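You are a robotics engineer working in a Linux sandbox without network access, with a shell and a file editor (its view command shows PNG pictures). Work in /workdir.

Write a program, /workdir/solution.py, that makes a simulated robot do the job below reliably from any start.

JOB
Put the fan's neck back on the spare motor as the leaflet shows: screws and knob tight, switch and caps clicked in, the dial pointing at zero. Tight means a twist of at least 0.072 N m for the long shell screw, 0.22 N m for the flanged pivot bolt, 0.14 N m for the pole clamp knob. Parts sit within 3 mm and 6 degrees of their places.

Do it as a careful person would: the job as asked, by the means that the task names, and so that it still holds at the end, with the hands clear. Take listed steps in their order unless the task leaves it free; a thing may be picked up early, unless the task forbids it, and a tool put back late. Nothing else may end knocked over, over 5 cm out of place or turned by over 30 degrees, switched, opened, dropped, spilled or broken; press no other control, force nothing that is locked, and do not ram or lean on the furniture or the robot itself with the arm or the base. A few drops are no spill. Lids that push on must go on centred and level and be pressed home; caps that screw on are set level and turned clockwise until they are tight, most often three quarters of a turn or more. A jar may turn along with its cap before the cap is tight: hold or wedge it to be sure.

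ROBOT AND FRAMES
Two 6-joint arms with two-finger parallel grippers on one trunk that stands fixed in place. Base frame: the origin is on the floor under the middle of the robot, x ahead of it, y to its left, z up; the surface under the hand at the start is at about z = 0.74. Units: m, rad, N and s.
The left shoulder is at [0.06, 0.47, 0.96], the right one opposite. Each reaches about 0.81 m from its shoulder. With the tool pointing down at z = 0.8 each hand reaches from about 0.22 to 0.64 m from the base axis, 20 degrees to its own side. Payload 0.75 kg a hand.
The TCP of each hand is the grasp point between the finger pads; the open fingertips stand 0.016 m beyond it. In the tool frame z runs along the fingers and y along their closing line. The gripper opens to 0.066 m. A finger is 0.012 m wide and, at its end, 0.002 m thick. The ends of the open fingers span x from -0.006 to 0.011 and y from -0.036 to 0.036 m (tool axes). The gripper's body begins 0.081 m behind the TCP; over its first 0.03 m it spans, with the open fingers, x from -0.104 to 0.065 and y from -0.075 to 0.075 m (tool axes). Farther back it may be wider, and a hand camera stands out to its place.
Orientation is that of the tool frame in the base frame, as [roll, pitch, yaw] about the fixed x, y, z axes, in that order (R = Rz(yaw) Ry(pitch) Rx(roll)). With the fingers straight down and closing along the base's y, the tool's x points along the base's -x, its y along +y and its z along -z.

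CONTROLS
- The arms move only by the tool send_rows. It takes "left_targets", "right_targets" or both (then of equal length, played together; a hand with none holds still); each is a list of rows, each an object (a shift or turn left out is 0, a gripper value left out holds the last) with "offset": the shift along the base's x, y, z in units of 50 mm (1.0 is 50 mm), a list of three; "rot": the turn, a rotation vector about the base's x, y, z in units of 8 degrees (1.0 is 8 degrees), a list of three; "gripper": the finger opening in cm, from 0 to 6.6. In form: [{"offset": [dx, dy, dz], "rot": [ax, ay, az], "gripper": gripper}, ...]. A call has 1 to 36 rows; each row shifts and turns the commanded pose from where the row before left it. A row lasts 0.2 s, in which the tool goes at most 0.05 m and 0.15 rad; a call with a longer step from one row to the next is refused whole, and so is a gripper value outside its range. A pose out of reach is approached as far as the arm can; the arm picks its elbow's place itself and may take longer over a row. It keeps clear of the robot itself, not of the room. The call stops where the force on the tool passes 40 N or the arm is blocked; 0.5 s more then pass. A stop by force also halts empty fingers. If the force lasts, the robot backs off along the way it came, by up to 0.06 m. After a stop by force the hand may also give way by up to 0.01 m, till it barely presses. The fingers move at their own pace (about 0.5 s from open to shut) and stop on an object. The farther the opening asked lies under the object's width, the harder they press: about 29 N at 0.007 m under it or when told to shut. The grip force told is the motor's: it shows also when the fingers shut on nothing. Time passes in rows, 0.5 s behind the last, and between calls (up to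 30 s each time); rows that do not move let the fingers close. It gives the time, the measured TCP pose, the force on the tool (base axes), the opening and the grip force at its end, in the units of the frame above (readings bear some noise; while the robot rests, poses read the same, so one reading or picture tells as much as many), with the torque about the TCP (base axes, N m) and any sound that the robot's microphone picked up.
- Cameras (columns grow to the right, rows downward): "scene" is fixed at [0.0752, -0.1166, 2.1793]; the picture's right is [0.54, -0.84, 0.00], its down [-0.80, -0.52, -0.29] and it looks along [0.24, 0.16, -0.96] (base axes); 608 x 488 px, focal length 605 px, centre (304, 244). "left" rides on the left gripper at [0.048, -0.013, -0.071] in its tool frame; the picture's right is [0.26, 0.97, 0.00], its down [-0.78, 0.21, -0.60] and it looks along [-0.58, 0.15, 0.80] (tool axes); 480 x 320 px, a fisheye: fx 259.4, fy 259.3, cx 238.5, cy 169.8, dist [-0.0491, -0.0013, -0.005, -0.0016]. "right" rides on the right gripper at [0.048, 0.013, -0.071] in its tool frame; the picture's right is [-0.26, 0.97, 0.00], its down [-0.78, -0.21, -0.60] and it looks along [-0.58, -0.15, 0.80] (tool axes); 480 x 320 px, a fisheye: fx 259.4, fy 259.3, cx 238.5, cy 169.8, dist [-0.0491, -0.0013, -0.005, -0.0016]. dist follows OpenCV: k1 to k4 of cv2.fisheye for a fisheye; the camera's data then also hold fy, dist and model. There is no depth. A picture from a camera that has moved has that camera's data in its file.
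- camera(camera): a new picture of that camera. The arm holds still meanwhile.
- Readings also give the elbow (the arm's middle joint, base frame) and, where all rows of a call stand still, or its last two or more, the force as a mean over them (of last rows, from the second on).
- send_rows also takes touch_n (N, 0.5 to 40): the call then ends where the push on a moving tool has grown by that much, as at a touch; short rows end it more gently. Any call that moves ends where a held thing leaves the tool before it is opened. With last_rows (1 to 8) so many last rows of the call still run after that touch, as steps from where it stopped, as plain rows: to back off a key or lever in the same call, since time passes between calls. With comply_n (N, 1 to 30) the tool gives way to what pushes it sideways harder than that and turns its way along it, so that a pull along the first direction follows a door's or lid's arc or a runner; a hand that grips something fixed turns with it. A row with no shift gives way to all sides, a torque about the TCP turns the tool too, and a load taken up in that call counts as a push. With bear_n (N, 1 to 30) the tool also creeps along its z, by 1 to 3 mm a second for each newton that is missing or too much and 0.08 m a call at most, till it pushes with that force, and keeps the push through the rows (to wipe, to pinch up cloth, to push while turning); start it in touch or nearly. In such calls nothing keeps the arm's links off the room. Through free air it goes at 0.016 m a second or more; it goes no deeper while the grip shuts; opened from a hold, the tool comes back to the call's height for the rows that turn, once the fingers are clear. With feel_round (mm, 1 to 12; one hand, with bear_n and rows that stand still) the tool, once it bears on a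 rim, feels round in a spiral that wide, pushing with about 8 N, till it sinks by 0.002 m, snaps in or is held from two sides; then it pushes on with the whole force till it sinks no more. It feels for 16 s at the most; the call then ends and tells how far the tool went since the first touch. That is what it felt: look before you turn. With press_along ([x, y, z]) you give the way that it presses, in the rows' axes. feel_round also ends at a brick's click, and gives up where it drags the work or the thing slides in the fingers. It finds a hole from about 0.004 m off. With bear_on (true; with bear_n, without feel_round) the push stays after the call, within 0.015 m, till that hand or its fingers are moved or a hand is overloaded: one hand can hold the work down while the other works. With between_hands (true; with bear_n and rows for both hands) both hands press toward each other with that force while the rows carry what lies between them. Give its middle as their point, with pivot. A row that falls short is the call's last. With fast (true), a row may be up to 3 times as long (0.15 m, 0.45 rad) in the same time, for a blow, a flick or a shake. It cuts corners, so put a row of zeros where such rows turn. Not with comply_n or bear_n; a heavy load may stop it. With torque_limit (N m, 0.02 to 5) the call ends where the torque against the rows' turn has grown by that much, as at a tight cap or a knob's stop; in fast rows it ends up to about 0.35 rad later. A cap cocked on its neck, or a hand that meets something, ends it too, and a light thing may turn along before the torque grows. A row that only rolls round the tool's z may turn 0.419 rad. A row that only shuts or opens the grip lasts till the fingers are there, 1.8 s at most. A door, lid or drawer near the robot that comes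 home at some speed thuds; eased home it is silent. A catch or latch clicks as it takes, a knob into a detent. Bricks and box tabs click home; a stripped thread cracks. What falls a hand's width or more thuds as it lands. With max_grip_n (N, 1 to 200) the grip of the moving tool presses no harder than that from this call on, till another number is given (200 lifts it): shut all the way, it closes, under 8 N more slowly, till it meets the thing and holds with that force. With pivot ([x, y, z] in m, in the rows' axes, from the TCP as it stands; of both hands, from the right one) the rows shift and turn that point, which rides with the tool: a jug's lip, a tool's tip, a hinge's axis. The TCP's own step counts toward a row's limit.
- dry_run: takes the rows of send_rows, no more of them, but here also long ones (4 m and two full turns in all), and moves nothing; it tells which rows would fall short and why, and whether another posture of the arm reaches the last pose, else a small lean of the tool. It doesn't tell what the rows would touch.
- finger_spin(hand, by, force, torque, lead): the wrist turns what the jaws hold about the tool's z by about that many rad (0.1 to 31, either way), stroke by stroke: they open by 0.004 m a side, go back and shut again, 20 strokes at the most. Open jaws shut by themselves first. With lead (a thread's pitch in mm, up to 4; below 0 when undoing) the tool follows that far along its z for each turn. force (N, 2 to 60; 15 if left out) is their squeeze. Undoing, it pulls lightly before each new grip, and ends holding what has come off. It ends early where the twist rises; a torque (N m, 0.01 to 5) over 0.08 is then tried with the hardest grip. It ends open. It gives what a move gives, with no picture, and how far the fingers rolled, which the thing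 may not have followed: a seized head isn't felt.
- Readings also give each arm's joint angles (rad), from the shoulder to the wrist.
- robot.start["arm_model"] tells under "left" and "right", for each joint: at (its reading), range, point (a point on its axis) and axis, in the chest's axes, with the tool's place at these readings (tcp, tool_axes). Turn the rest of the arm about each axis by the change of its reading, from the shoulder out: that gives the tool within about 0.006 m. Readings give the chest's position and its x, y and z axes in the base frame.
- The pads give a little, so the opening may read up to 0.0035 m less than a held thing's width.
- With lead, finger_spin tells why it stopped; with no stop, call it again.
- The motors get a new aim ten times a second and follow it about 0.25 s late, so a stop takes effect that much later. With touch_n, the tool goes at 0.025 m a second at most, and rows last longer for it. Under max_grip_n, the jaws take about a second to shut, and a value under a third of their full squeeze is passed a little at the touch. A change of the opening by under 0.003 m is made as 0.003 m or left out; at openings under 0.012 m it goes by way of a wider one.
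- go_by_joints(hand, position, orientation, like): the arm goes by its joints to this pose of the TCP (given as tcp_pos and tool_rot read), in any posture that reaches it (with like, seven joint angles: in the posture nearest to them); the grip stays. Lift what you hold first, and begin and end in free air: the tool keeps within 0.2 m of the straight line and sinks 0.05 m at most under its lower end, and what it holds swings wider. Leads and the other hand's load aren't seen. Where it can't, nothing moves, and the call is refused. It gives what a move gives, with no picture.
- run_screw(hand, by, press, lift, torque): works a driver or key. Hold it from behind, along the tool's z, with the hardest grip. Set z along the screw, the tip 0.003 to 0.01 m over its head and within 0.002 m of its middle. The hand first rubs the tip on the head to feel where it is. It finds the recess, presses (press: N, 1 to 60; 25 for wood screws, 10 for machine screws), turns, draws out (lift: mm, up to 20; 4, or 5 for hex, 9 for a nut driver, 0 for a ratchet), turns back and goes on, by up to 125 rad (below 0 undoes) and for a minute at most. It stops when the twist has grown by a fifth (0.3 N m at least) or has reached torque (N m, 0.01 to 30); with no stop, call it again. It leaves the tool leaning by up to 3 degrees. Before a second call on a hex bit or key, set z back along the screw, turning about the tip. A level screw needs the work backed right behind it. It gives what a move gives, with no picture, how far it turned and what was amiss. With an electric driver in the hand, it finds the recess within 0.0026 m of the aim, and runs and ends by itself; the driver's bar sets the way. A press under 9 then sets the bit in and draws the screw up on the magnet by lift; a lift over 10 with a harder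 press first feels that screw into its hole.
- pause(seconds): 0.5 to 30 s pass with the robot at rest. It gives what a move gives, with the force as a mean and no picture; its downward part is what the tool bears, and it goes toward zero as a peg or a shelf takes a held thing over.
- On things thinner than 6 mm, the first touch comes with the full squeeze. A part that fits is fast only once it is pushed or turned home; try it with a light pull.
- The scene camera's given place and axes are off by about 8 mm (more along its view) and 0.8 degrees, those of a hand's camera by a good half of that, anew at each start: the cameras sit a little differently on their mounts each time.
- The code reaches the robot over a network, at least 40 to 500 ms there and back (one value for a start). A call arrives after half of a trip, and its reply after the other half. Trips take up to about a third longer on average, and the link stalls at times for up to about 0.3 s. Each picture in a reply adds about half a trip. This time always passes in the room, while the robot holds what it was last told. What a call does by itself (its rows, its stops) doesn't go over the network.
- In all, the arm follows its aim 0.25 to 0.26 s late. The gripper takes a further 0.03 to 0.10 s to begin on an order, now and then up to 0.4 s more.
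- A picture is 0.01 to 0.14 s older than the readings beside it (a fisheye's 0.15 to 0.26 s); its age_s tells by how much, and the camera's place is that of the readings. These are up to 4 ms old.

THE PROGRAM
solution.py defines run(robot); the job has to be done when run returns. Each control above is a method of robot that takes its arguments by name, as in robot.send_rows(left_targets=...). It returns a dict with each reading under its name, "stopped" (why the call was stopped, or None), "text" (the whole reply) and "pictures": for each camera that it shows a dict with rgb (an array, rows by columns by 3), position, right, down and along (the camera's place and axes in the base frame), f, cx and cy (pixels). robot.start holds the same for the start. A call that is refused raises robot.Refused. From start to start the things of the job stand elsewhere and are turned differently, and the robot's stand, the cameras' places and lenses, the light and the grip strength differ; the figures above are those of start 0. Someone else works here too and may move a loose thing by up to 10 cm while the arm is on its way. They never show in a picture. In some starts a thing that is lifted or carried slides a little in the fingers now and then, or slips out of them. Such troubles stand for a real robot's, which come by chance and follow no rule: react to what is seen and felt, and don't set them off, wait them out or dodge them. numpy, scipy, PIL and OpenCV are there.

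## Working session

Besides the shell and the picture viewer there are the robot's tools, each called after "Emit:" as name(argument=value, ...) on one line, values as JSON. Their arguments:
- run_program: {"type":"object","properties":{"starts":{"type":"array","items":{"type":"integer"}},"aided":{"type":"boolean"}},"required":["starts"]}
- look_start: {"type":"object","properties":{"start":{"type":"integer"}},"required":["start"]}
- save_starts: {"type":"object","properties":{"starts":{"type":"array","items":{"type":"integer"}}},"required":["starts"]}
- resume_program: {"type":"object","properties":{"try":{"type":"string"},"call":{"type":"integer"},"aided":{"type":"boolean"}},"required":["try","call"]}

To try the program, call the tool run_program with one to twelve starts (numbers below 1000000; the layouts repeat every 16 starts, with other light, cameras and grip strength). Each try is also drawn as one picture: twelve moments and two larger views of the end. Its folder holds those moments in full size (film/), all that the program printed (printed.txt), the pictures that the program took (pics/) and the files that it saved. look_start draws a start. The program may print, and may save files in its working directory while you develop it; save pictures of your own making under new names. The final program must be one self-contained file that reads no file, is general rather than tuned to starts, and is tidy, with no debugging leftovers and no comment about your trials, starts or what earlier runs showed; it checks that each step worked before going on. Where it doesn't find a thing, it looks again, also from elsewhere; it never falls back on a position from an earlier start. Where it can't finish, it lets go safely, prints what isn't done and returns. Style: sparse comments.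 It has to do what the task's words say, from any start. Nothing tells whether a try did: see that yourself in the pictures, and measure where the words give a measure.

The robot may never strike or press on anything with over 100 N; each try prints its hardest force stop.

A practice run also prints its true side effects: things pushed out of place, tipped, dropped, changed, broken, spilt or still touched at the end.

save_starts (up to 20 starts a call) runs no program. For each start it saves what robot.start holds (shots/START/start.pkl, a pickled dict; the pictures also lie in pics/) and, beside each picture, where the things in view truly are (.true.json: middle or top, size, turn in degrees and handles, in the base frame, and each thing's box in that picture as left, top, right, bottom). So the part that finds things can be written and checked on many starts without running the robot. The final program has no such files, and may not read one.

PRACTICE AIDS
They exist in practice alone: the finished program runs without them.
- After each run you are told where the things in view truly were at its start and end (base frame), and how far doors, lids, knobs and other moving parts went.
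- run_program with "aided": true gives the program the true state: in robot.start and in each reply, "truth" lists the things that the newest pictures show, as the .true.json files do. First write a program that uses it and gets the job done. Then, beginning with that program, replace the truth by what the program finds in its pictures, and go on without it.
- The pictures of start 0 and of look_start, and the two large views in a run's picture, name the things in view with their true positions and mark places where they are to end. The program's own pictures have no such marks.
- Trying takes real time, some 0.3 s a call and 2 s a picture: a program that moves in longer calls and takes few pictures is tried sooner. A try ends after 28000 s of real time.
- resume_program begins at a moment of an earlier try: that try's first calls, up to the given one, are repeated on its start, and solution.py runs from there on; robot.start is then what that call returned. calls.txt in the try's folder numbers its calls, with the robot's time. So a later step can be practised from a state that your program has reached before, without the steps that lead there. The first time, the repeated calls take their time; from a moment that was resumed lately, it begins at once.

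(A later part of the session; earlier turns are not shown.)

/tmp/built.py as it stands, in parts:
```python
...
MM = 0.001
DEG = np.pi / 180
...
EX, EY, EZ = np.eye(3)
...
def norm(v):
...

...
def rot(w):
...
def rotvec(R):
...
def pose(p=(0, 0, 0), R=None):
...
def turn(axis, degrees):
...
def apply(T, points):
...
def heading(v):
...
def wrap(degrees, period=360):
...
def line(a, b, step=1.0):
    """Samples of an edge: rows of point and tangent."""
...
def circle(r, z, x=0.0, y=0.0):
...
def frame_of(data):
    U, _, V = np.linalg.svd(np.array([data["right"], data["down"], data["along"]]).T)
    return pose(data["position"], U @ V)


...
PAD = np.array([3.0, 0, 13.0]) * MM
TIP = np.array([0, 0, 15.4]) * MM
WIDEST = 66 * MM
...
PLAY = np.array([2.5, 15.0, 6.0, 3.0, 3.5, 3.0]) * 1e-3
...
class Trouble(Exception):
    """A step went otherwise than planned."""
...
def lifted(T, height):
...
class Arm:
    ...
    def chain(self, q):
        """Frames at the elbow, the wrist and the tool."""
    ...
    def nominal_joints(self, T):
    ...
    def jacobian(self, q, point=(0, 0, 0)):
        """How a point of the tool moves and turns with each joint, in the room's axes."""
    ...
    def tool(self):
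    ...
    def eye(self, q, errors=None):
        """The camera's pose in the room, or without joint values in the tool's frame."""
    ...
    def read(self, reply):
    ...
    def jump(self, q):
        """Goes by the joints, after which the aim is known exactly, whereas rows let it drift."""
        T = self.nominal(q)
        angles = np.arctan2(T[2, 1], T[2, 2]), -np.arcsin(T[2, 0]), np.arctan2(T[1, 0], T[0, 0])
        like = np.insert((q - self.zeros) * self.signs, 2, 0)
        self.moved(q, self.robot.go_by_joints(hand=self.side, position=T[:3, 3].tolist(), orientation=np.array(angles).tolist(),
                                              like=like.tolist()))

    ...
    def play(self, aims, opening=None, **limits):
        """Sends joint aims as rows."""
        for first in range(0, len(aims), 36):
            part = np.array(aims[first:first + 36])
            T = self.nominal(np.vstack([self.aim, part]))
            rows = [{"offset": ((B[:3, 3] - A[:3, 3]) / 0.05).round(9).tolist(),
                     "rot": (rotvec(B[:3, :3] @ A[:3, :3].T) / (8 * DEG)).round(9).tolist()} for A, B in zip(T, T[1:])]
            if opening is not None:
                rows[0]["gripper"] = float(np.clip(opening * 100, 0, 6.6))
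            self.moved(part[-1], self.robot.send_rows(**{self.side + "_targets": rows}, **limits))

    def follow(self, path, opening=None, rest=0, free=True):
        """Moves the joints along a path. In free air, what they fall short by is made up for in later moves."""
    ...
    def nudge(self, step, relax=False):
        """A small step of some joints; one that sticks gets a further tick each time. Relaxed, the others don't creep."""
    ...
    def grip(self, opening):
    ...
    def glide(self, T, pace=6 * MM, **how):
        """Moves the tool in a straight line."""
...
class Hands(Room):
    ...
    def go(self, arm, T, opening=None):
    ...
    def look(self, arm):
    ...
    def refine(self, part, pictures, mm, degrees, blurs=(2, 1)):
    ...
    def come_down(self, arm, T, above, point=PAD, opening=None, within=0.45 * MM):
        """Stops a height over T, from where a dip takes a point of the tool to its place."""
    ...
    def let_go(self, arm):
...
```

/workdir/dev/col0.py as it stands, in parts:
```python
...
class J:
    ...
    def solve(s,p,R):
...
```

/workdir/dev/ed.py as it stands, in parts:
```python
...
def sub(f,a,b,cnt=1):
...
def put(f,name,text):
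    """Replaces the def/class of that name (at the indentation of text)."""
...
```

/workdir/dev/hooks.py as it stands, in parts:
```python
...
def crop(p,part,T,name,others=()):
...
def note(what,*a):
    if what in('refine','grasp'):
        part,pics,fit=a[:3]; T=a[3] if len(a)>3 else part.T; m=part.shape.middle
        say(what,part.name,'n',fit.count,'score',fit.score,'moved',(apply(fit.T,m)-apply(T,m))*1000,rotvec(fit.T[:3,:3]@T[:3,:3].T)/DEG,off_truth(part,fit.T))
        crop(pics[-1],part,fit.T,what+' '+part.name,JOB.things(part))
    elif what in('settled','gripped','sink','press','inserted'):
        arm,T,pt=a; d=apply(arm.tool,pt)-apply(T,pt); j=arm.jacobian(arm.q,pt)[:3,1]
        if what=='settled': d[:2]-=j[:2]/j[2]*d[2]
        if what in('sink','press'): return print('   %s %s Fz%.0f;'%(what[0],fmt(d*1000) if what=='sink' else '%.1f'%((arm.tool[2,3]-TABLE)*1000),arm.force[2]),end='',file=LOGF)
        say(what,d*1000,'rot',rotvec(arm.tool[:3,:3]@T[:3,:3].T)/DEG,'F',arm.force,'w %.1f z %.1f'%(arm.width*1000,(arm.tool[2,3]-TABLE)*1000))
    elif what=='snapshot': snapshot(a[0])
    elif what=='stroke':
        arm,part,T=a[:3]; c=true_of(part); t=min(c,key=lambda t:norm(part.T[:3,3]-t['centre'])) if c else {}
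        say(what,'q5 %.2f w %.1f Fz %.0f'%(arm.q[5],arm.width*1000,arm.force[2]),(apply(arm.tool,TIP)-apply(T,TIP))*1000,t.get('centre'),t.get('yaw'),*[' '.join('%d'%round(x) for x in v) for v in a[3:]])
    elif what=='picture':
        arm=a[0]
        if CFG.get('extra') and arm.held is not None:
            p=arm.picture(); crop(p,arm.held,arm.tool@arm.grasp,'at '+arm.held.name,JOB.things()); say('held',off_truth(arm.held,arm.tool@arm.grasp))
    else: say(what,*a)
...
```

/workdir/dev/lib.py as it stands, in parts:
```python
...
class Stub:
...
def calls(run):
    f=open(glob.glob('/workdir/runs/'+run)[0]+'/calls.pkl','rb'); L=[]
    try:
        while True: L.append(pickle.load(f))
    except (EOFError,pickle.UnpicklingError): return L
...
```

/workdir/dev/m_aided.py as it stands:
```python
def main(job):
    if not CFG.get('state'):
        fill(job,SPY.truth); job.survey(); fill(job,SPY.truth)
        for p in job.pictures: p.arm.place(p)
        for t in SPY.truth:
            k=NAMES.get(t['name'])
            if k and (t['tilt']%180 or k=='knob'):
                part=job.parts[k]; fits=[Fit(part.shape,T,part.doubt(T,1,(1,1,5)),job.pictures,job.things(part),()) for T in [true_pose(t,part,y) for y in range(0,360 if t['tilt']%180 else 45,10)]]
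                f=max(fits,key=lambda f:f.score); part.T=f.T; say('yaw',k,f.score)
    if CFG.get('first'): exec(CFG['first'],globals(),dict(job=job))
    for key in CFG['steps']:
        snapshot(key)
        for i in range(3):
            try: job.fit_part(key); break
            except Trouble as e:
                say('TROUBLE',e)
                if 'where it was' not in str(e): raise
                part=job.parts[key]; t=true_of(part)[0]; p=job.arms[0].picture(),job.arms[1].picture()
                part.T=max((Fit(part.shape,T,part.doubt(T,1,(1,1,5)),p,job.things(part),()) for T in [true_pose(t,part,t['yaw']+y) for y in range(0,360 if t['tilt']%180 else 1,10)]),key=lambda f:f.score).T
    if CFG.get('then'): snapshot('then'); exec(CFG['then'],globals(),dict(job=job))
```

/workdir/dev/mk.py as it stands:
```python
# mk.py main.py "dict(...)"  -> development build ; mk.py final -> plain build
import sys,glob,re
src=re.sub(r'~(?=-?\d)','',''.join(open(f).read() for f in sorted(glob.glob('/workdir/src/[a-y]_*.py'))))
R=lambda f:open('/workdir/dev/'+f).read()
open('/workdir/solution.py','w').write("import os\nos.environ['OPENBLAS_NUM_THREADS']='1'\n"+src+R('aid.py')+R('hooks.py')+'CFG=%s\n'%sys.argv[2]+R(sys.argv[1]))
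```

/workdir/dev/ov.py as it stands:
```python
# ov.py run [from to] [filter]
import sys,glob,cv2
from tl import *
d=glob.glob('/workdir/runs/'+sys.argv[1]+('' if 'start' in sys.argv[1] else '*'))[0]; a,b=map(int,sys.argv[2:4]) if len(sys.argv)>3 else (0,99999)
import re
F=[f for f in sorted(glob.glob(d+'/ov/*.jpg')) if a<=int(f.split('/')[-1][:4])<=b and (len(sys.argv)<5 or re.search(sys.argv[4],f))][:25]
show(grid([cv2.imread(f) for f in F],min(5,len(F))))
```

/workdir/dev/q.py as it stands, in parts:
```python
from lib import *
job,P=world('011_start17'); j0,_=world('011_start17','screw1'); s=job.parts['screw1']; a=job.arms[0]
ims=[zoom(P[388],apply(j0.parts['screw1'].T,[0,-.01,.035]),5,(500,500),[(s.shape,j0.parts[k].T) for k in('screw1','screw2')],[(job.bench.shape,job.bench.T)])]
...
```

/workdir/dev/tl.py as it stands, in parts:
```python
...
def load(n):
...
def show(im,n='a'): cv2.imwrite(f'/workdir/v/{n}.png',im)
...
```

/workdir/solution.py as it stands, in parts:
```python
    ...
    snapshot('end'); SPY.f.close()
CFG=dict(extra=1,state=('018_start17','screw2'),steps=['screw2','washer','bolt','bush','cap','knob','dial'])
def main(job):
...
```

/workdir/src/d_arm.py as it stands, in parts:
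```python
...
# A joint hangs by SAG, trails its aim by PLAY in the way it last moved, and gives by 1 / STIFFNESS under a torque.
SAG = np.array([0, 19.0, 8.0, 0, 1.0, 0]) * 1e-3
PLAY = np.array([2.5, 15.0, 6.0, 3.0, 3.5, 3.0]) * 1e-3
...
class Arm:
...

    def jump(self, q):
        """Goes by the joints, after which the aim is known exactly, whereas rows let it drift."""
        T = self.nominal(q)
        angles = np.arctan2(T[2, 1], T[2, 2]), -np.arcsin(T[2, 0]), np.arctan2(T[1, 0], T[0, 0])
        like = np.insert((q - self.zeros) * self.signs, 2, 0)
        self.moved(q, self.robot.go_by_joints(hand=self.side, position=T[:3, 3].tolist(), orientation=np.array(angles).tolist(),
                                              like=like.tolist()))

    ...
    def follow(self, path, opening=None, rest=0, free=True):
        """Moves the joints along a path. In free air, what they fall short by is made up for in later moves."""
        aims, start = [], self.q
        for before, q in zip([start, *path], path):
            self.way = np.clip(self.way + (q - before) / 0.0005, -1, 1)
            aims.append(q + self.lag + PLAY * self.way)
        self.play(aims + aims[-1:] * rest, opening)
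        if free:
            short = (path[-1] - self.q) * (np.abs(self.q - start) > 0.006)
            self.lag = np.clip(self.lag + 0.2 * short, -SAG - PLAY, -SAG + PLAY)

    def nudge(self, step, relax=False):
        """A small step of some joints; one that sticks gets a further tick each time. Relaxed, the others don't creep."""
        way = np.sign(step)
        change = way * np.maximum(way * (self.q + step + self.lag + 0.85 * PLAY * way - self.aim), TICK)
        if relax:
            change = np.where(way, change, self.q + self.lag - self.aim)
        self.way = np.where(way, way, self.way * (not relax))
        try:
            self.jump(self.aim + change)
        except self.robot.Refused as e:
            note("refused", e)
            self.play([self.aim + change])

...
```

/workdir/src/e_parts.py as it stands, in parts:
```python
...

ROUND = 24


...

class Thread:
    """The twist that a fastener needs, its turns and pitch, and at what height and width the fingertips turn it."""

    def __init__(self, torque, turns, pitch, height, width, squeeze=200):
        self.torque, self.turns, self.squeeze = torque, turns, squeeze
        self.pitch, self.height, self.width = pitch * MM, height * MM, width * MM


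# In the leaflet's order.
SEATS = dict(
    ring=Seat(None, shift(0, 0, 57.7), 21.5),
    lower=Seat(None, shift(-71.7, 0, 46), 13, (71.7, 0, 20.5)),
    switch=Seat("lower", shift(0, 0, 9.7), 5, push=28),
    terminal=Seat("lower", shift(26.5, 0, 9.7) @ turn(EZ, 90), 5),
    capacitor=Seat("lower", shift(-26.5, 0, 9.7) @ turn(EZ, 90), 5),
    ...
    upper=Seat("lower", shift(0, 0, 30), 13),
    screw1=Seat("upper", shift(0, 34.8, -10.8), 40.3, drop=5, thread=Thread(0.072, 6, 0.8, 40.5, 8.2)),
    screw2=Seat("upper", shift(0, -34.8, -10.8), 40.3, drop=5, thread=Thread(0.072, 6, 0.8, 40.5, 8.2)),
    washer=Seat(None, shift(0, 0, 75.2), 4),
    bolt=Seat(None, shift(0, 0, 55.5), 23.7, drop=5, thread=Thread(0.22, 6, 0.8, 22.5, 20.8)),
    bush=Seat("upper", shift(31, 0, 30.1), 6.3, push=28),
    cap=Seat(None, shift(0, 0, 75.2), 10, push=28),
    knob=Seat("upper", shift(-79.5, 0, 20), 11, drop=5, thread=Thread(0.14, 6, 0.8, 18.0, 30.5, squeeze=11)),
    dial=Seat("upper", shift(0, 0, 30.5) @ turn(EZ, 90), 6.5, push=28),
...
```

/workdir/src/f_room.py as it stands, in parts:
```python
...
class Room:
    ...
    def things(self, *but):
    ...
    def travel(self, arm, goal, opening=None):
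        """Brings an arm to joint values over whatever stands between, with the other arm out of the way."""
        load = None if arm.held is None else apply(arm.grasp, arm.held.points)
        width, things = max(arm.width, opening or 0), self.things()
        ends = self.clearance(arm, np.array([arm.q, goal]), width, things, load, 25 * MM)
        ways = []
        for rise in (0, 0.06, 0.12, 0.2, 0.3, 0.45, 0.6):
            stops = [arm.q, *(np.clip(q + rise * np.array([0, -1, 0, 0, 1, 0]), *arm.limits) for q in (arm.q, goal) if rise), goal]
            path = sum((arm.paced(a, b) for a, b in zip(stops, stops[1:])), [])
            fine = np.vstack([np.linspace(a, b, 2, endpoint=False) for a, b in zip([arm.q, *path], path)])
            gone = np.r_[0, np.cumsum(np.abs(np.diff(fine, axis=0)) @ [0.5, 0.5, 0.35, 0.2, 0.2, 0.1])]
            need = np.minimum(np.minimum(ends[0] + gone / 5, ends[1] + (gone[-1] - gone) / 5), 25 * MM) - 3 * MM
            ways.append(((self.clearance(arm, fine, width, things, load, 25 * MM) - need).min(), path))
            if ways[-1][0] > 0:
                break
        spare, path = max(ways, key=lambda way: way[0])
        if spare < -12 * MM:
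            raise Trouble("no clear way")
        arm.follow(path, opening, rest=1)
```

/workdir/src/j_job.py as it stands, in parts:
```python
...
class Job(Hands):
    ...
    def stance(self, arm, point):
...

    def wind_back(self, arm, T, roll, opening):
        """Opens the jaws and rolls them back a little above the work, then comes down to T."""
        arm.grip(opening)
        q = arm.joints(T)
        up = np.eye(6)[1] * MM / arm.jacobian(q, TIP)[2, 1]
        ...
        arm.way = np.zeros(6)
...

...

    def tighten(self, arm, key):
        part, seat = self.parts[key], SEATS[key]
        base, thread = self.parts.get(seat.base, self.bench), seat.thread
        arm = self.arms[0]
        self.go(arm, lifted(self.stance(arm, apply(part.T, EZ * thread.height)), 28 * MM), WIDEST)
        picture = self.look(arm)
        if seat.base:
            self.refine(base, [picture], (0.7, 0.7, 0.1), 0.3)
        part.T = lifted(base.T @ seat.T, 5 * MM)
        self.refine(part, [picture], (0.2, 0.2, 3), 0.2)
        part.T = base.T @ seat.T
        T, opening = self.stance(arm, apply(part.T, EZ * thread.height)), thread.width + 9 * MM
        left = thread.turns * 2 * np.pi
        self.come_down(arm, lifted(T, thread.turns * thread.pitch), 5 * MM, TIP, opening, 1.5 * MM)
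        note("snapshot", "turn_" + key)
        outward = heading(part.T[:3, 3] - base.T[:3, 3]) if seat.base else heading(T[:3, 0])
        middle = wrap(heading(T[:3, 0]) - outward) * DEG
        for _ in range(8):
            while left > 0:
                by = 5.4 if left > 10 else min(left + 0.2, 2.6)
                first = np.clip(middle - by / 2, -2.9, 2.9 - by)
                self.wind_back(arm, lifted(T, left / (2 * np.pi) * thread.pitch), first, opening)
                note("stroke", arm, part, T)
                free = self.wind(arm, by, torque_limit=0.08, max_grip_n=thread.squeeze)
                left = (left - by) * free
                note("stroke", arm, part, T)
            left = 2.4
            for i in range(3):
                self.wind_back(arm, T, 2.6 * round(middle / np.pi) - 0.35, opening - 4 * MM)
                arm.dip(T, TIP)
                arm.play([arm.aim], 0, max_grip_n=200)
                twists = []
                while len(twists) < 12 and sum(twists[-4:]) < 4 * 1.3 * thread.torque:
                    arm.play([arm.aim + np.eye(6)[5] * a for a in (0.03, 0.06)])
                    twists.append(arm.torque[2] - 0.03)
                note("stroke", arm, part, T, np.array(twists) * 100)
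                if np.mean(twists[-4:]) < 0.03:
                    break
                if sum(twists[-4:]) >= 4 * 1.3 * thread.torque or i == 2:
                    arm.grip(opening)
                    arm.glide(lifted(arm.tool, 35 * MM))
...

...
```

```bash
cd /workdir/dev; export OMP_NUM_THREADS=1 OPENBLAS_NUM_THREADS=1
cat > s8.py <<'E'
from lib import *
rows_=[]
for run in ('011_start1','011_start17','010_start1','010_start17','018_start17','019_start17'):
  d=glob.glob('/workdir/runs/'+run)
  if not d: continue
  S=pickle.load(open(f'{d[0]}/state_end.pkl','rb')); job=Job(Stub(S['start'])); L=calls(run)
  for side in('left','right'):
    a=job.arms[side=='right']; C=None; prev=None; since=0
    for n,name,k,r in L:
        if 'clock' not in r: continue
        if name=='go_by_joints' and k['hand']==side:
            o=k['orientation']; C=pose(k['position'],rot(EZ*o[2])@rot(EY*o[1])@rot(EX*o[0])); since=0
        rows=k.get(side+'_targets',[]); P=[]
        if C is not None:
            for w in rows: C=pose(C[:3,3]+np.array(w['offset'])*.05,rot(np.array(w['rot'])*8*DEG)@C[:3,:3]); P.append(C)
        a.read(r); since+=bool(rows)
        if r.get('stopped'): C=None
        if C is not None and len(P)>=3 and since<7 and abs(a.force[2])<9:
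            Q=a.nominal_joints(np.array(P)); v=Q[-1]-Q[-2]
            if norm(v)<1e-6: v=Q[-1]-Q[-3]
            e,w,t=a.chain(a.q); rad=lambda T:np.hypot(*(T[:2,3]-a.shoulder[:2]))
            rows_.append((run.split('_')[1]+side,n,rad(e),rad(w),rad(t),*v,*(Q[-1]-a.q),a.force[2]))
pickle.dump(rows_,open('/tmp/r.pkl','wb'))
im=np.full((900,1500,3),255,np.uint8); col={'start1left':(255,0,0),'start1right':(255,200,0),'start17left':(0,0,255),'start17right':(0,170,255)}
for r in rows_:
    for j,(jj,x) in enumerate(((1,r[3]),(2,r[3]-r[2]+.3*(r[4]-r[3])+.1),(4,r[4]-r[3]+.4))):
        v=r[5+jj]; c=(int(j*500+(x-.25)*1300),int(450-r[11+jj]*1e4*(1 if j==0 else 2)))
        if abs(v)>0.002: cv2.circle(im,c,3 if abs(v)<0.012 else 6,col[r[0]],-1 if v>0 else 1)
for y in range(50,900,100): cv2.line(im,(0,y),(1500,y),(200,200,200)); cv2.putText(im,str((450-y)//10),(0,y),0,.5,(0,0,0))
show(im); print(len(rows_))
E
python s8.py
```

```text
189
```

View /workdir/v/a.png

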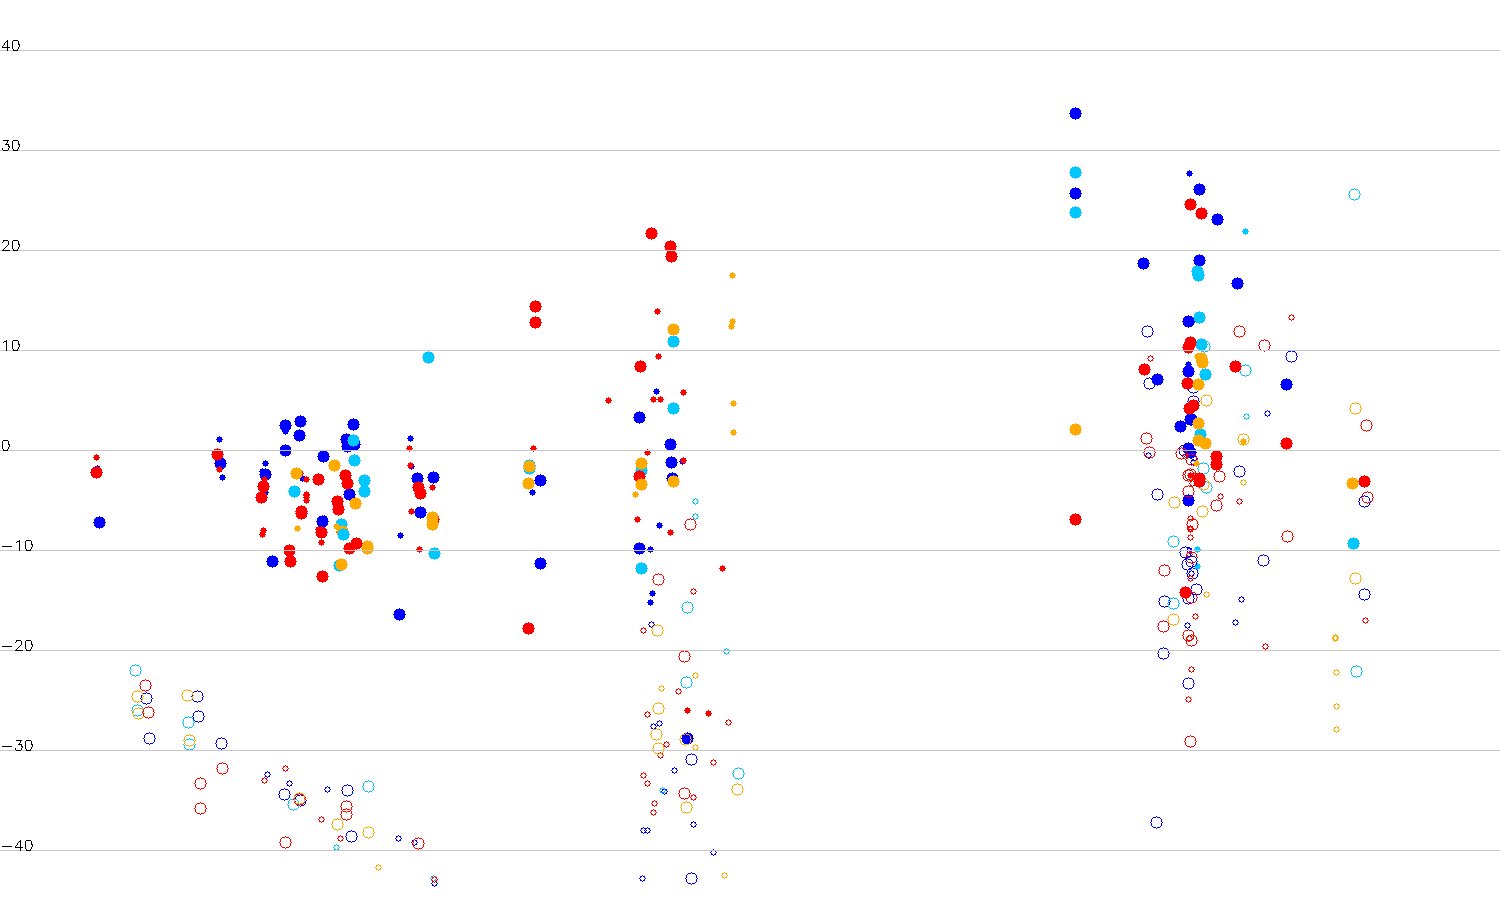

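```bash
cd /workdir/dev; export OMP_NUM_THREADS=1 OPENBLAS_NUM_THREADS=1
python - <<'E'
from ed import *
sub('d','''    def jump(self, q):''','''    def aim_for(self, q, way=0):
        """The aim under which the joints come to rest at q, having moved a given way; the shoulder's load grows with reach."""
        load = np.ones(6)
        load[1] = (self.links[0] * np.cos(q[1]) + self.links[1] * np.cos(q[1] + q[2])) / 0.48
        return q + (self.lag + PLAY * way) * load

    def jump(self, q):''')
sub('d','aims.append(q + self.lag + PLAY * self.way)','aims.append(self.aim_for(q, self.way))')
sub('d','(self.q + step + self.lag + 0.85 * PLAY * way - self.aim)','(self.aim_for(self.q + step, 0.85 * way) - self.aim)')
sub('d','self.q + self.lag - self.aim)','self.aim_for(self.q) - self.aim)')
sub('d','SAG = np.array([0, 19.0,','SAG = np.array([0, 20.0,')
put('d','settle','''
    def settle(self, T, point=PAD, within=0.45 * MM, height=None, tries=9):
        """Sets the wrist so that the shoulder alone, in going down, takes a point of the tool to its place in T.

        With a tolerance for the height, the elbow takes it there instead, which it does in finer steps.
        """
        joints = [1 if height is None else 2, 3, 4, 5]
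        for left in range(tries, -1, -1):
            miss = apply(T, point) - apply(self.tool, point)
            twist = rotvec(T[:3, :3] @ self.tool[:3, :3].T)[2]
            J = self.jacobian(self.q, point)[[0, 1, 2, 5]]
            if height is not None and abs(miss[2]) < height:
                miss[2] = 0
            step, A = np.zeros(6), J[:, joints]
            step[joints] = np.linalg.solve(A.T @ A + 0.01 ** 2 * np.eye(4), A.T @ np.r_[miss, twist])
            off = np.abs(step) * np.r_[0, 0, 0, np.linalg.norm(J[:2, 3:5], axis=0), 0.045] / within
            off[2] = 0 if height is None else abs(miss[2]) / height
            if off.max() < 1 or not left:
                return
            step *= off >= 1
            if 0 < abs(step[3]) < 0.005:
                step[0], step[3] = step[3] * (J[:2, 3] @ J[:2, 0]) / (J[:2, 0] @ J[:2, 0]), 0
            self.nudge(step, relax=True)
''')
sub('f','        arm.follow(path, opening, rest=1)','        arm.follow(path, opening, free=False)\n        arm.nudge(np.zeros(6))')
put('e','Thread','''
class Thread:
    """The twist that a fastener needs, and the fingertips' height and width for running it in and for tightening it."""

    def __init__(self, torque, running, tightening, follow=1.0, squeeze=200):
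        self.torque, self.follow, self.squeeze = torque, follow, squeeze
        self.running, self.tightening = np.array(running) * MM, np.array(tightening) * MM
''')
sub('e','Thread(0.072, 6, 0.8, 40.5, 8.2)','Thread(0.072, (42.6, 8.2), (41.7, 8.2), follow=0.5)',0)
sub('e','Thread(0.22, 6, 0.8, 22.5, 20.8)','Thread(0.22, (27.2, 9.2), (24.6, 20.8))')
sub('e','Thread(0.14, 6, 0.8, 18.0, 30.5, squeeze=11)','Thread(0.14, (19, 30.5), (19, 30.5), follow=0, squeeze=11)')
sub('e','ROUND = 24','ROUND = 24\nTURNS, PITCH = 6, 0.8 * MM')
put('j','wind_back','''
    def wind_back(self, arm, T, roll, opening, height):
        """Opens the jaws, rolls them back and centres them on T again."""
        self.wind(arm, roll - arm.aim[5], opening)
        T = T @ turn(EZ, (arm.q[5] - arm.joints(T)[5]) / DEG)
        arm.settle(T, TIP, 1.1 * MM, height)
        arm.nudge(np.zeros(6), relax=True)
''')
put('j','wind','''
    def wind(self, arm, by, opening=0, **limits):
        """Sets the jaws and rolls them clockwise; tells whether that went freely."""
        try:
            arm.play([arm.aim + np.eye(6)[5] * a for a in np.linspace(0, by, 2 + int(abs(by) / 0.38))], opening, **limits)
        except Trouble:
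            return False
        return True
''')
put('j','tighten','''
    def tighten(self, arm, key):
        part, seat = self.parts[key], SEATS[key]
        base, thread = self.parts.get(seat.base, self.bench), seat.thread
        arm = self.arms[0]
        self.go(arm, lifted(self.stance(arm, apply(part.T, EZ * thread.running[0])), 28 * MM), WIDEST)
        picture = self.look(arm)
        if seat.base:
            self.refine(base, [picture], (0.7, 0.7, 0.1), 0.3)
        part.T = lifted(base.T @ seat.T, 5 * MM)
        self.refine(part, [picture], (0.2, 0.2, 3), 0.2)
        part.T = base.T @ seat.T
        high, low = (self.stance(arm, apply(part.T, EZ * height)) for height, _ in (thread.running, thread.tightening))
        left = TURNS * 2 * np.pi
        self.come_down(arm, lifted(high, TURNS * PITCH * thread.follow), 1 * MM, TIP, thread.running[1] + 9 * MM, 1.5 * MM)
        note("snapshot", "turn_" + key)
        outward = heading(part.T[:3, 3] - base.T[:3, 3]) if seat.base else heading(high[:3, 0])
        middle = wrap(heading(high[:3, 0]) - outward) * DEG
        for _ in range(8):
            while left > 0:
                by = 5.4 if left > 5 else min(left + 0.2, 2.8)
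                gap = left / (2 * np.pi) * PITCH
                self.wind_back(arm, lifted(high, gap * thread.follow), np.clip(middle - by / 2, -2.9, 2.9 - by),
                               thread.running[1] + 9 * MM, 0.6 * MM + 0.4 * gap * (1 - thread.follow))
                note("stroke", arm, part, low)
                free = self.wind(arm, by, torque_limit=0.08, max_grip_n=thread.squeeze)
                left = (left - by) * free
                note("stroke", arm, part, low)
            left = 2.6
            for i in range(3):
                arm.play([arm.aim], thread.tightening[1] + 7 * MM, max_grip_n=200)
                self.wind_back(arm, low, 2.6 * round(middle / np.pi) - 0.35, thread.tightening[1] + 7 * MM, 0.4 * MM)
                arm.grip(0)
                twists = []
                while len(twists) < 12 and sum(twists[-4:]) < 4 * 1.3 * thread.torque:
                    arm.play([arm.aim + np.eye(6)[5] * a for a in (0.03, 0.06)])
                    twists.append(arm.torque[2] - 0.03)
                note("stroke", arm, part, low, np.array(twists) * 100)
                note("shot", arm, part)
                if np.mean(twists[-4:]) < 0.03:
                    break
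                if sum(twists[-4:]) >= 4 * 1.3 * thread.torque or i == 2:
                    arm.grip(thread.tightening[1] + 9 * MM)
                    arm.glide(lifted(arm.tool, 35 * MM))
                    return
        raise Trouble(f"the {part.name} doesn't get tight")
''')
sub('dev/hooks.py',"    elif what=='snapshot'","    elif what=='shot': crop(a[0].picture(),a[1],a[1].T,'shot '+a[1].name,JOB.things(a[1]))\n    elif what=='snapshot'")
sub('dev/m_aided.py',"                if 'where it was' not in str(e): raise","""                if 'where it was' not in str(e):
                    for a in job.arms:
                        if a.held: job.let_go(a)
                        elif a.tool[2,3]<0.9: a.grip(a.width+.012); a.glide(lifted(a.tool,.04))
                    break""")
E
python mk.py m_aided.py "dict(extra=1,state=('019_start17','turn_screw2'),first='a=job.arms[0];a.lag=-SAG;a.glide(lifted(a.tool,.02));job.tighten(a,\"screw2\")',steps=['washer','bolt','bush','cap','knob','dial'])"
```

```text
(no output)
```

Emit:
resume_program(try="019_start17", call=707, aided=true)

```text
start 17: the program ran to its end; ended at 1457 s after 312 calls; force stops 0; side effects: none; picture: runs/020_start17/film.png
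truly, at the start (base frame, m): toothed tilt ring middle [0.448, -0.105, 0.744], turned -165.0 degrees; lower neck shell middle [0.401, 0.296, 0.757], turned -85.0 degrees; black capacitor middle [0.558, 0.041, 0.755], turned 132.0 degrees; orange terminal block middle [0.471, 0.212, 0.752], turned 23.0 degrees; black pole sleeve middle [0.307, 0.102, 0.756], turned -17.0 degrees; upper neck shell middle [0.347, 0.461, 0.758], turned 145.0 degrees; red fibre washer middle [0.292, -0.098, 0.742], turned -89.0 degrees; rotary speed switch middle [0.479, -0.04, 0.771], turned -48.0 degrees; long shell screw middle [0.555, -0.07, 0.766], turned -90.0 degrees; flanged pivot bolt middle [0.35, -0.188, 0.747], turned -29.0 degrees; grey pivot cap middle [0.451, -0.181, 0.747], turned 92.0 degrees; pointer dial middle [0.366, -0.121, 0.751], turned -176.0 degrees; rubber cord bush middle [0.457, 0.025, 0.749], turned -122.0 degrees; pole clamp knob middle [0.592, -0.212, 0.753], turned -6.0 degrees; yellow cross screwdriver middle [0.519, -0.225, 0.848], turned 83.0 degrees; leaflet middle [0.663, 0.468, 0.873], turned -89.0 degrees
truly, at the end (base frame, m): toothed tilt ring middle [0.511, 0.13, 0.802], turned -86.0 degrees; lower neck shell middle [0.429, 0.131, 0.803], turned -91.0 degrees; upper neck shell middle [0.409, 0.131, 0.834], turned -91.0 degrees; long shell screw middle [0.438, 0.166, 0.827], turned -22.0 degrees; long shell screw middle [0.438, 0.096, 0.827], turned -38.0 degrees; flanged pivot bolt middle [0.275, 0.001, 0.747], turned 33.0 degrees; grey pivot cap middle [0.51, 0.13, 0.823], turned 135.0 degrees; pointer dial middle [0.438, 0.131, 0.859], turned 85.0 degrees; rubber cord bush middle [0.456, 0.025, 0.749], turned -122.0 degrees; pole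 clamp knob middle [0.592, -0.212, 0.753], turned -6.0 degrees; new propeller middle [0.368, -0.616, 0.757], turned -40.0 degrees; yellow cross screwdriver middle [0.519, -0.225, 0.848], turned 83.0 degrees; black guard pin middle [0.392, -0.81, 0.876], turned -90.0 degrees; leaflet middle [0.663, 0.468, 0.873], turned -89.0 degrees
```

```bash
cd /workdir/dev; python lg.py 020_start17 0 bolt
```

```text
711 refine upper shell n 430 score 0.52 moved -0.3,0.2,0.0 0.1,0.2,-0.2 est-true -0.1,-0.4,-0.1 tilt 0/0 yaw -1/-91.0
711 refine right shell screw n 72 score 0.42 moved -0.1,-0.1,-2.2 0.0,-0.0,0.0 est-true 0.5,0.3,-2.1 tilt 0/0 yaw -1/-44.0
713 settled -0.2,-1.4,1.2 rot 0.0,-0.0,0.0 F 1.9,-2.2,4.7 w 16.8 z 126.8
713 STEP turn_screw2 real 54 cpu 1
716 stroke q5 -2.89 w 16.8 Fz 1 -0.2,-0.5,3.4 [0.438, 0.097, 0.832] -44.00
717 stroke q5 2.50 w 7.8 Fz 1 -0.2,0.1,2.9 [0.438, 0.096, 0.832] 7.00
719 stroke q5 -2.89 w 17.8 Fz -1 -0.3,-0.4,3.9 [0.438, 0.096, 0.832] 7.00
720 stroke q5 2.50 w 7.2 Fz 0 -0.0,-0.1,3.9 [0.438, 0.096, 0.831] 58.00
723 stroke q5 -2.90 w 17.2 Fz -3 -0.0,-0.7,3.1 [0.438, 0.096, 0.831] 58.00
724 stroke q5 2.50 w 7.4 Fz 0 0.4,-0.5,4.1 [0.438, 0.096, 0.831] 108.00
727 stroke q5 -2.90 w 17.4 Fz -2 -0.1,-0.5,2.7 [0.438, 0.096, 0.83] 108.00
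728 stroke q5 2.50 w 7.4 Fz 1 -0.1,-1.4,2.7 [0.439, 0.095, 0.83] 159.00
731 stroke q5 -2.90 w 17.4 Fz -3 -0.5,-0.4,2.6 [0.438, 0.095, 0.829] 159.00
732 stroke q5 2.49 w 7.2 Fz -0 0.0,-0.9,2.0 [0.438, 0.096, 0.829] -151.00
734 stroke q5 -2.89 w 17.2 Fz -1 0.3,-0.6,2.0 [0.438, 0.096, 0.829] -152.00
735 stroke q5 2.50 w 7.8 Fz 0 0.5,-0.2,2.3 [0.438, 0.096, 0.829] -100.00
738 stroke q5 -2.89 w 17.8 Fz -3 -0.1,-1.3,0.5 [0.438, 0.096, 0.828] -100.00
739 stroke q5 2.49 w 7.2 Fz 0 0.3,-1.7,1.3 [0.438, 0.095, 0.828] -34.00
755 stroke q5 -2.72 w 7.4 Fz -0 -0.4,0.1,0.9 [0.438, 0.096, 0.827] -39.00 10 10 13 14
758 STEP washer real 159 cpu 1
758 route washer right False 0.00
763 refine washer n 213 score 0.54 moved 0.8,-1.6,-0.1 0.0,0.0,0.0 est-true 0.8,-1.6,-0.1 tilt 0/0 yaw -89/-89.0
767 settled 0.2,-0.7,6.0 rot 0.5,-0.4,-0.1 F -0.6,-1.7,-0.3 w 43.0 z 23.8
771 gripped 1.3,1.0,-0.1 rot 0.3,-0.3,-0.1 F -0.9,-2.5,4.4 w 26.0 z 17.7
773 grasp washer n 187 score 0.50 moved 0.4,0.3,0.4 0.8,-0.1,0.0 est-true -0.1,-0.7,1.1 tilt 1/0 yaw 61/-89.0
777 settled 0.5,-1.3,3.0 rot -0.1,-0.1,0.1 F -1.6,-5.6,3.8 w 26.0 z 20.4
787 refine washer n 213 score 0.53 moved -0.1,-0.4,-0.0 -0.0,0.0,0.0 est-true 0.3,-0.6,0.0 tilt 0/0 yaw 75/-75.0
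787 route washer left True 0.01
792 refine washer n 217 score 0.55 moved -0.1,0.7,-0.1 0.0,-0.0,-0.0 est-true 0.2,0.1,-0.1 tilt 0/0 yaw 75/-75.0
794 settled -0.3,0.5,4.5 rot -0.3,-0.3,0.1 F 1.6,-3.2,3.3 w 43.0 z 22.4
800 gripped 0.1,-0.3,-0.4 rot -0.2,-0.2,0.1 F -2.0,6.6,5.1 w 26.8 z 17.5
802 grasp washer n 189 score 0.52 moved 0.5,-0.6,0.9 0.1,0.3,-0.0 est-true 0.9,-0.2,-0.3 tilt 0/0 yaw -60/-75.0
805 grasp washer n 187 score 0.48 moved -0.1,0.1,0.2 -0.5,0.5,0.0 est-true 0.1,-0.2,0.4 tilt 0/0 yaw -30/-45.0
810 settled 0.1,0.4,1.3 rot -0.1,-0.2,-0.2 F 17.4,-12.8,-1.1 w 26.8 z 97.0
811 held est-true 0.4,0.2,0.5 tilt 0/1 yaw -30/-45.0
[14] s 0.3,0.3,2.6 Fz7; s 0.5,0.2,2.6 Fz8; s 0.5,0.2,2.6 Fz10; 825 inserted -0.2,0.6,1.1 rot 0.2,0.3,-0.2 F -1.4,0.3,10.1 w 26.8 z 92.8
826 held est-true 0.8,0.6,0.4 tilt 0/1 yaw -30/-45.0
828 grasp washer n 186 score 0.37 moved 0.1,-0.2,-0.4 0.3,-1.6,0.0 est-true 0.3,0.4,-0.2 tilt 2/1 yaw -30/-45.0
831 settled 0.3,0.1,1.8 rot -0.3,-0.6,0.0 F -5.7,3.9,-1.6 w 26.8 z 97.8
832 held est-true 0.6,-0.2,-1.0 tilt 1/0 yaw -30/-45.0
[11] s -0.1,0.1,1.4 Fz4; s 0.1,-0.1,1.7 Fz6; s 0.1,-0.1,1.7 Fz9; 843 inserted -0.1,0.4,0.2 rot 0.1,-0.1,-0.1 F -4.2,3.3,8.6 w 26.8 z 92.2
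844 held est-true 0.9,0.4,-0.6 tilt 0/0 yaw -30/-45.0
848 refine washer n 193 score 0.54 moved -0.0,-0.4,0.6 1.0,-0.4,-0.0 est-true 1.0,-0.4,-0.2 tilt 1/0 yaw -30/-43.0
848 STEP bolt real 277 cpu 4
848 route bolt right False 3.68
```

```bash
cd /workdir/dev; python lg.py 020_start17 bolt end 'settled|held est'; python ov.py 020_start17 848 2000 'bolt|bush|cap|dial'
```

```text
848 refine washer n 193 score 0.54 moved -0.0,-0.4,0.6 1.0,-0.4,-0.0 est-true 1.0,-0.4,-0.2 tilt 1/0 yaw -30/-43.0
848 STEP bolt real 277 cpu 4
848 route bolt right False 3.68
853 refine pivot bolt n 164 score 0.45 moved 0.1,0.1,-0.0 0.3,-0.7,2.4 est-true 0.1,0.3,-0.4 tilt 71/71 yaw 120/-29.0
861 gripped 0.8,-0.8,-0.3 rot -0.1,-0.3,0.2 F 0.9,0.5,5.3 w 19.4 z 22.4
863 grasp pivot bolt n 154 score 0.34 moved -0.1,-0.2,0.3 -1.0,-0.1,-1.3 est-true 0.4,-0.7,0.3 tilt 73/71 yaw -60/-29.0
875 refine pivot bolt n 161 score 0.44 moved 0.1,0.3,0.0 0.5,-0.0,1.6 est-true 0.6,0.4,-0.1 tilt 71/71 yaw -0/33.0
875 route bolt left True 48.52
878 TEXT left hand out of reach, approached as far as the arm can: row 20 (row 20: the arm would meet the robot's body; short by 0.004 m and 0.0 rad)
879 TEXT stopped (left hand): the arm was blocked (hand on the robot's body); the commanded pose is now the measured one
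879 TROUBLE the left arm was stopped
881 STEP bush real 307 cpu 6
881 route bush right False 15.00
886 refine cord bush n 127 score 0.64 moved 0.1,-0.2,0.0 0.0,-0.0,-0.0 est-true 0.1,-0.2,0.0 tilt 0/0 yaw -122/-122.0
894 gripped -1.4,-1.1,-0.8 rot -0.1,0.9,-0.2 F -15.1,-17.3,3.6 w 9.6 z 25.7
896 TROUBLE the cord bush isn't in the fingers
898 STEP cap real 322 cpu 6
898 route cap right False 7.50
901 refine pivot cap n 195 score 0.56 moved 1.1,0.5,-0.0 -0.0,-0.0,0.0 est-true 1.1,0.5,-0.0 tilt 0/0 yaw 92/92.0
907 gripped -0.7,-1.2,-1.1 rot -0.1,-0.0,0.0 F -6.9,-6.4,3.2 w 34.0 z 19.4
909 grasp pivot cap n 237 score 0.46 moved 0.2,-0.3,0.8 -0.2,0.4,-0.0 est-true 0.7,-0.0,0.2 tilt 0/0 yaw 137/91.0
923 refine pivot cap n 264 score 0.55 moved -0.1,-0.4,0.0 -0.0,0.0,-0.0 est-true 0.6,0.1,0.0 tilt 0/0 yaw 120/74.0
923 route cap left True 0.00
928 refine pivot cap n 274 score 0.54 moved -0.0,0.3,0.4 0.1,0.0,0.0 est-true 0.6,0.5,0.4 tilt 0/0 yaw 120/74.0
933 gripped 0.6,-0.6,-0.3 rot -0.2,-0.1,0.1 F -6.9,20.9,4.8 w 33.4 z 21.1
935 grasp pivot cap n 243 score 0.58 moved 0.3,-0.1,0.6 0.3,0.1,-0.0 est-true 0.8,0.6,0.3 tilt 0/0 yaw -75/74.0
938 grasp pivot cap n 244 score 0.53 moved 0.0,-0.1,0.0 -0.5,-0.1,-0.0 est-true 0.3,0.3,1.3 tilt 1/1 yaw -15/134.0
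[9] s 1.0,0.1,4.3 Fz6; s 1.2,-0.1,4.6 Fz8; s 1.2,-0.1,4.6 Fz9; 954 inserted 0.5,0.1,3.1 rot -0.7,0.5,0.2 F -4.6,3.7,9.4 w 33.4 z 98.5
957 TEXT heard: snap
[3] p 96.8 Fz19; p 93.4 Fz19; p 92.8 Fz27; 960 inserted -0.1,0.6,-2.7 rot -0.2,1.0,0.1 F -17.2,12.8,3.7 w 32.8 z 92.6
964 refine pivot cap n 259 score 0.48 moved -0.3,-0.1,0.6 -0.1,0.8,0.0 est-true -0.3,-0.1,-0.2 tilt 1/0 yaw -15/135.0
964 STEP knob real 386 cpu 8
964 TROUBLE no way to take the clamp knob
966 STEP dial real 388 cpu 8
966 route dial right False 0.00
971 refine dial n 275 score 0.06 moved -0.2,3.1,0.0 0.0,-0.0,-0.5 est-true -23.2,-51.9,0.0 tilt 0/0 yaw -177/-178.0
971 TROUBLE the dial isn't where it was
973 route dial left True 15.24
978 refine dial n 292 score 0.37 moved -0.1,0.6,-0.1 0.0,-0.0,0.4 est-true -0.0,0.5,-0.2 tilt 0/0 yaw -177/-178.0
988 gripped -0.8,1.2,-2.2 rot 0.5,0.3,0.3 F -11.3,19.0,4.4 w 32.4 z 18.5
990 grasp dial n 264 score 0.32 moved 0.4,-0.0,0.5 -0.8,0.6,0.9 est-true 0.6,-0.5,-0.2 tilt 1/1 yaw -176/-178.0
993 grasp dial n 261 score 0.30 moved -0.1,0.0,0.0 -0.5,-0.4,-1.8 est-true 0.1,-1.2,-0.2 tilt 1/1 yaw 87/87.0
993 refine upper shell n 429 score 0.52 moved 0.5,0.0,0.3 -0.0,-0.2,-0.1 est-true 0.5,-0.4,0.2 tilt 1/0 yaw -1/-91.0
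[9] s 0.7,-0.4,2.7 Fz5; s 0.7,-0.4,2.7 Fz7; s 0.6,-0.8,2.5 Fz10; 1008 inserted -0.7,-1.1,1.0 rot 0.6,-0.2,0.0 F 11.6,-8.2,9.9 w 32.4 z 126.5
[5] p 125.5 Fz24; p 123.9 Fz22; p 123.8 Fz29; 1015 inserted -0.9,0.0,-1.5 rot 0.7,0.2,-0.1 F -6.9,5.0,4.2 w 31.4 z 124.0
1019 refine dial n 286 score 0.51 moved -0.7,-0.3,0.6 -1.2,0.5,-2.8 est-true 0.5,-0.1,-0.1 tilt 1/0 yaw 86/85.0
1019 STEP end real 466 cpu 11
```

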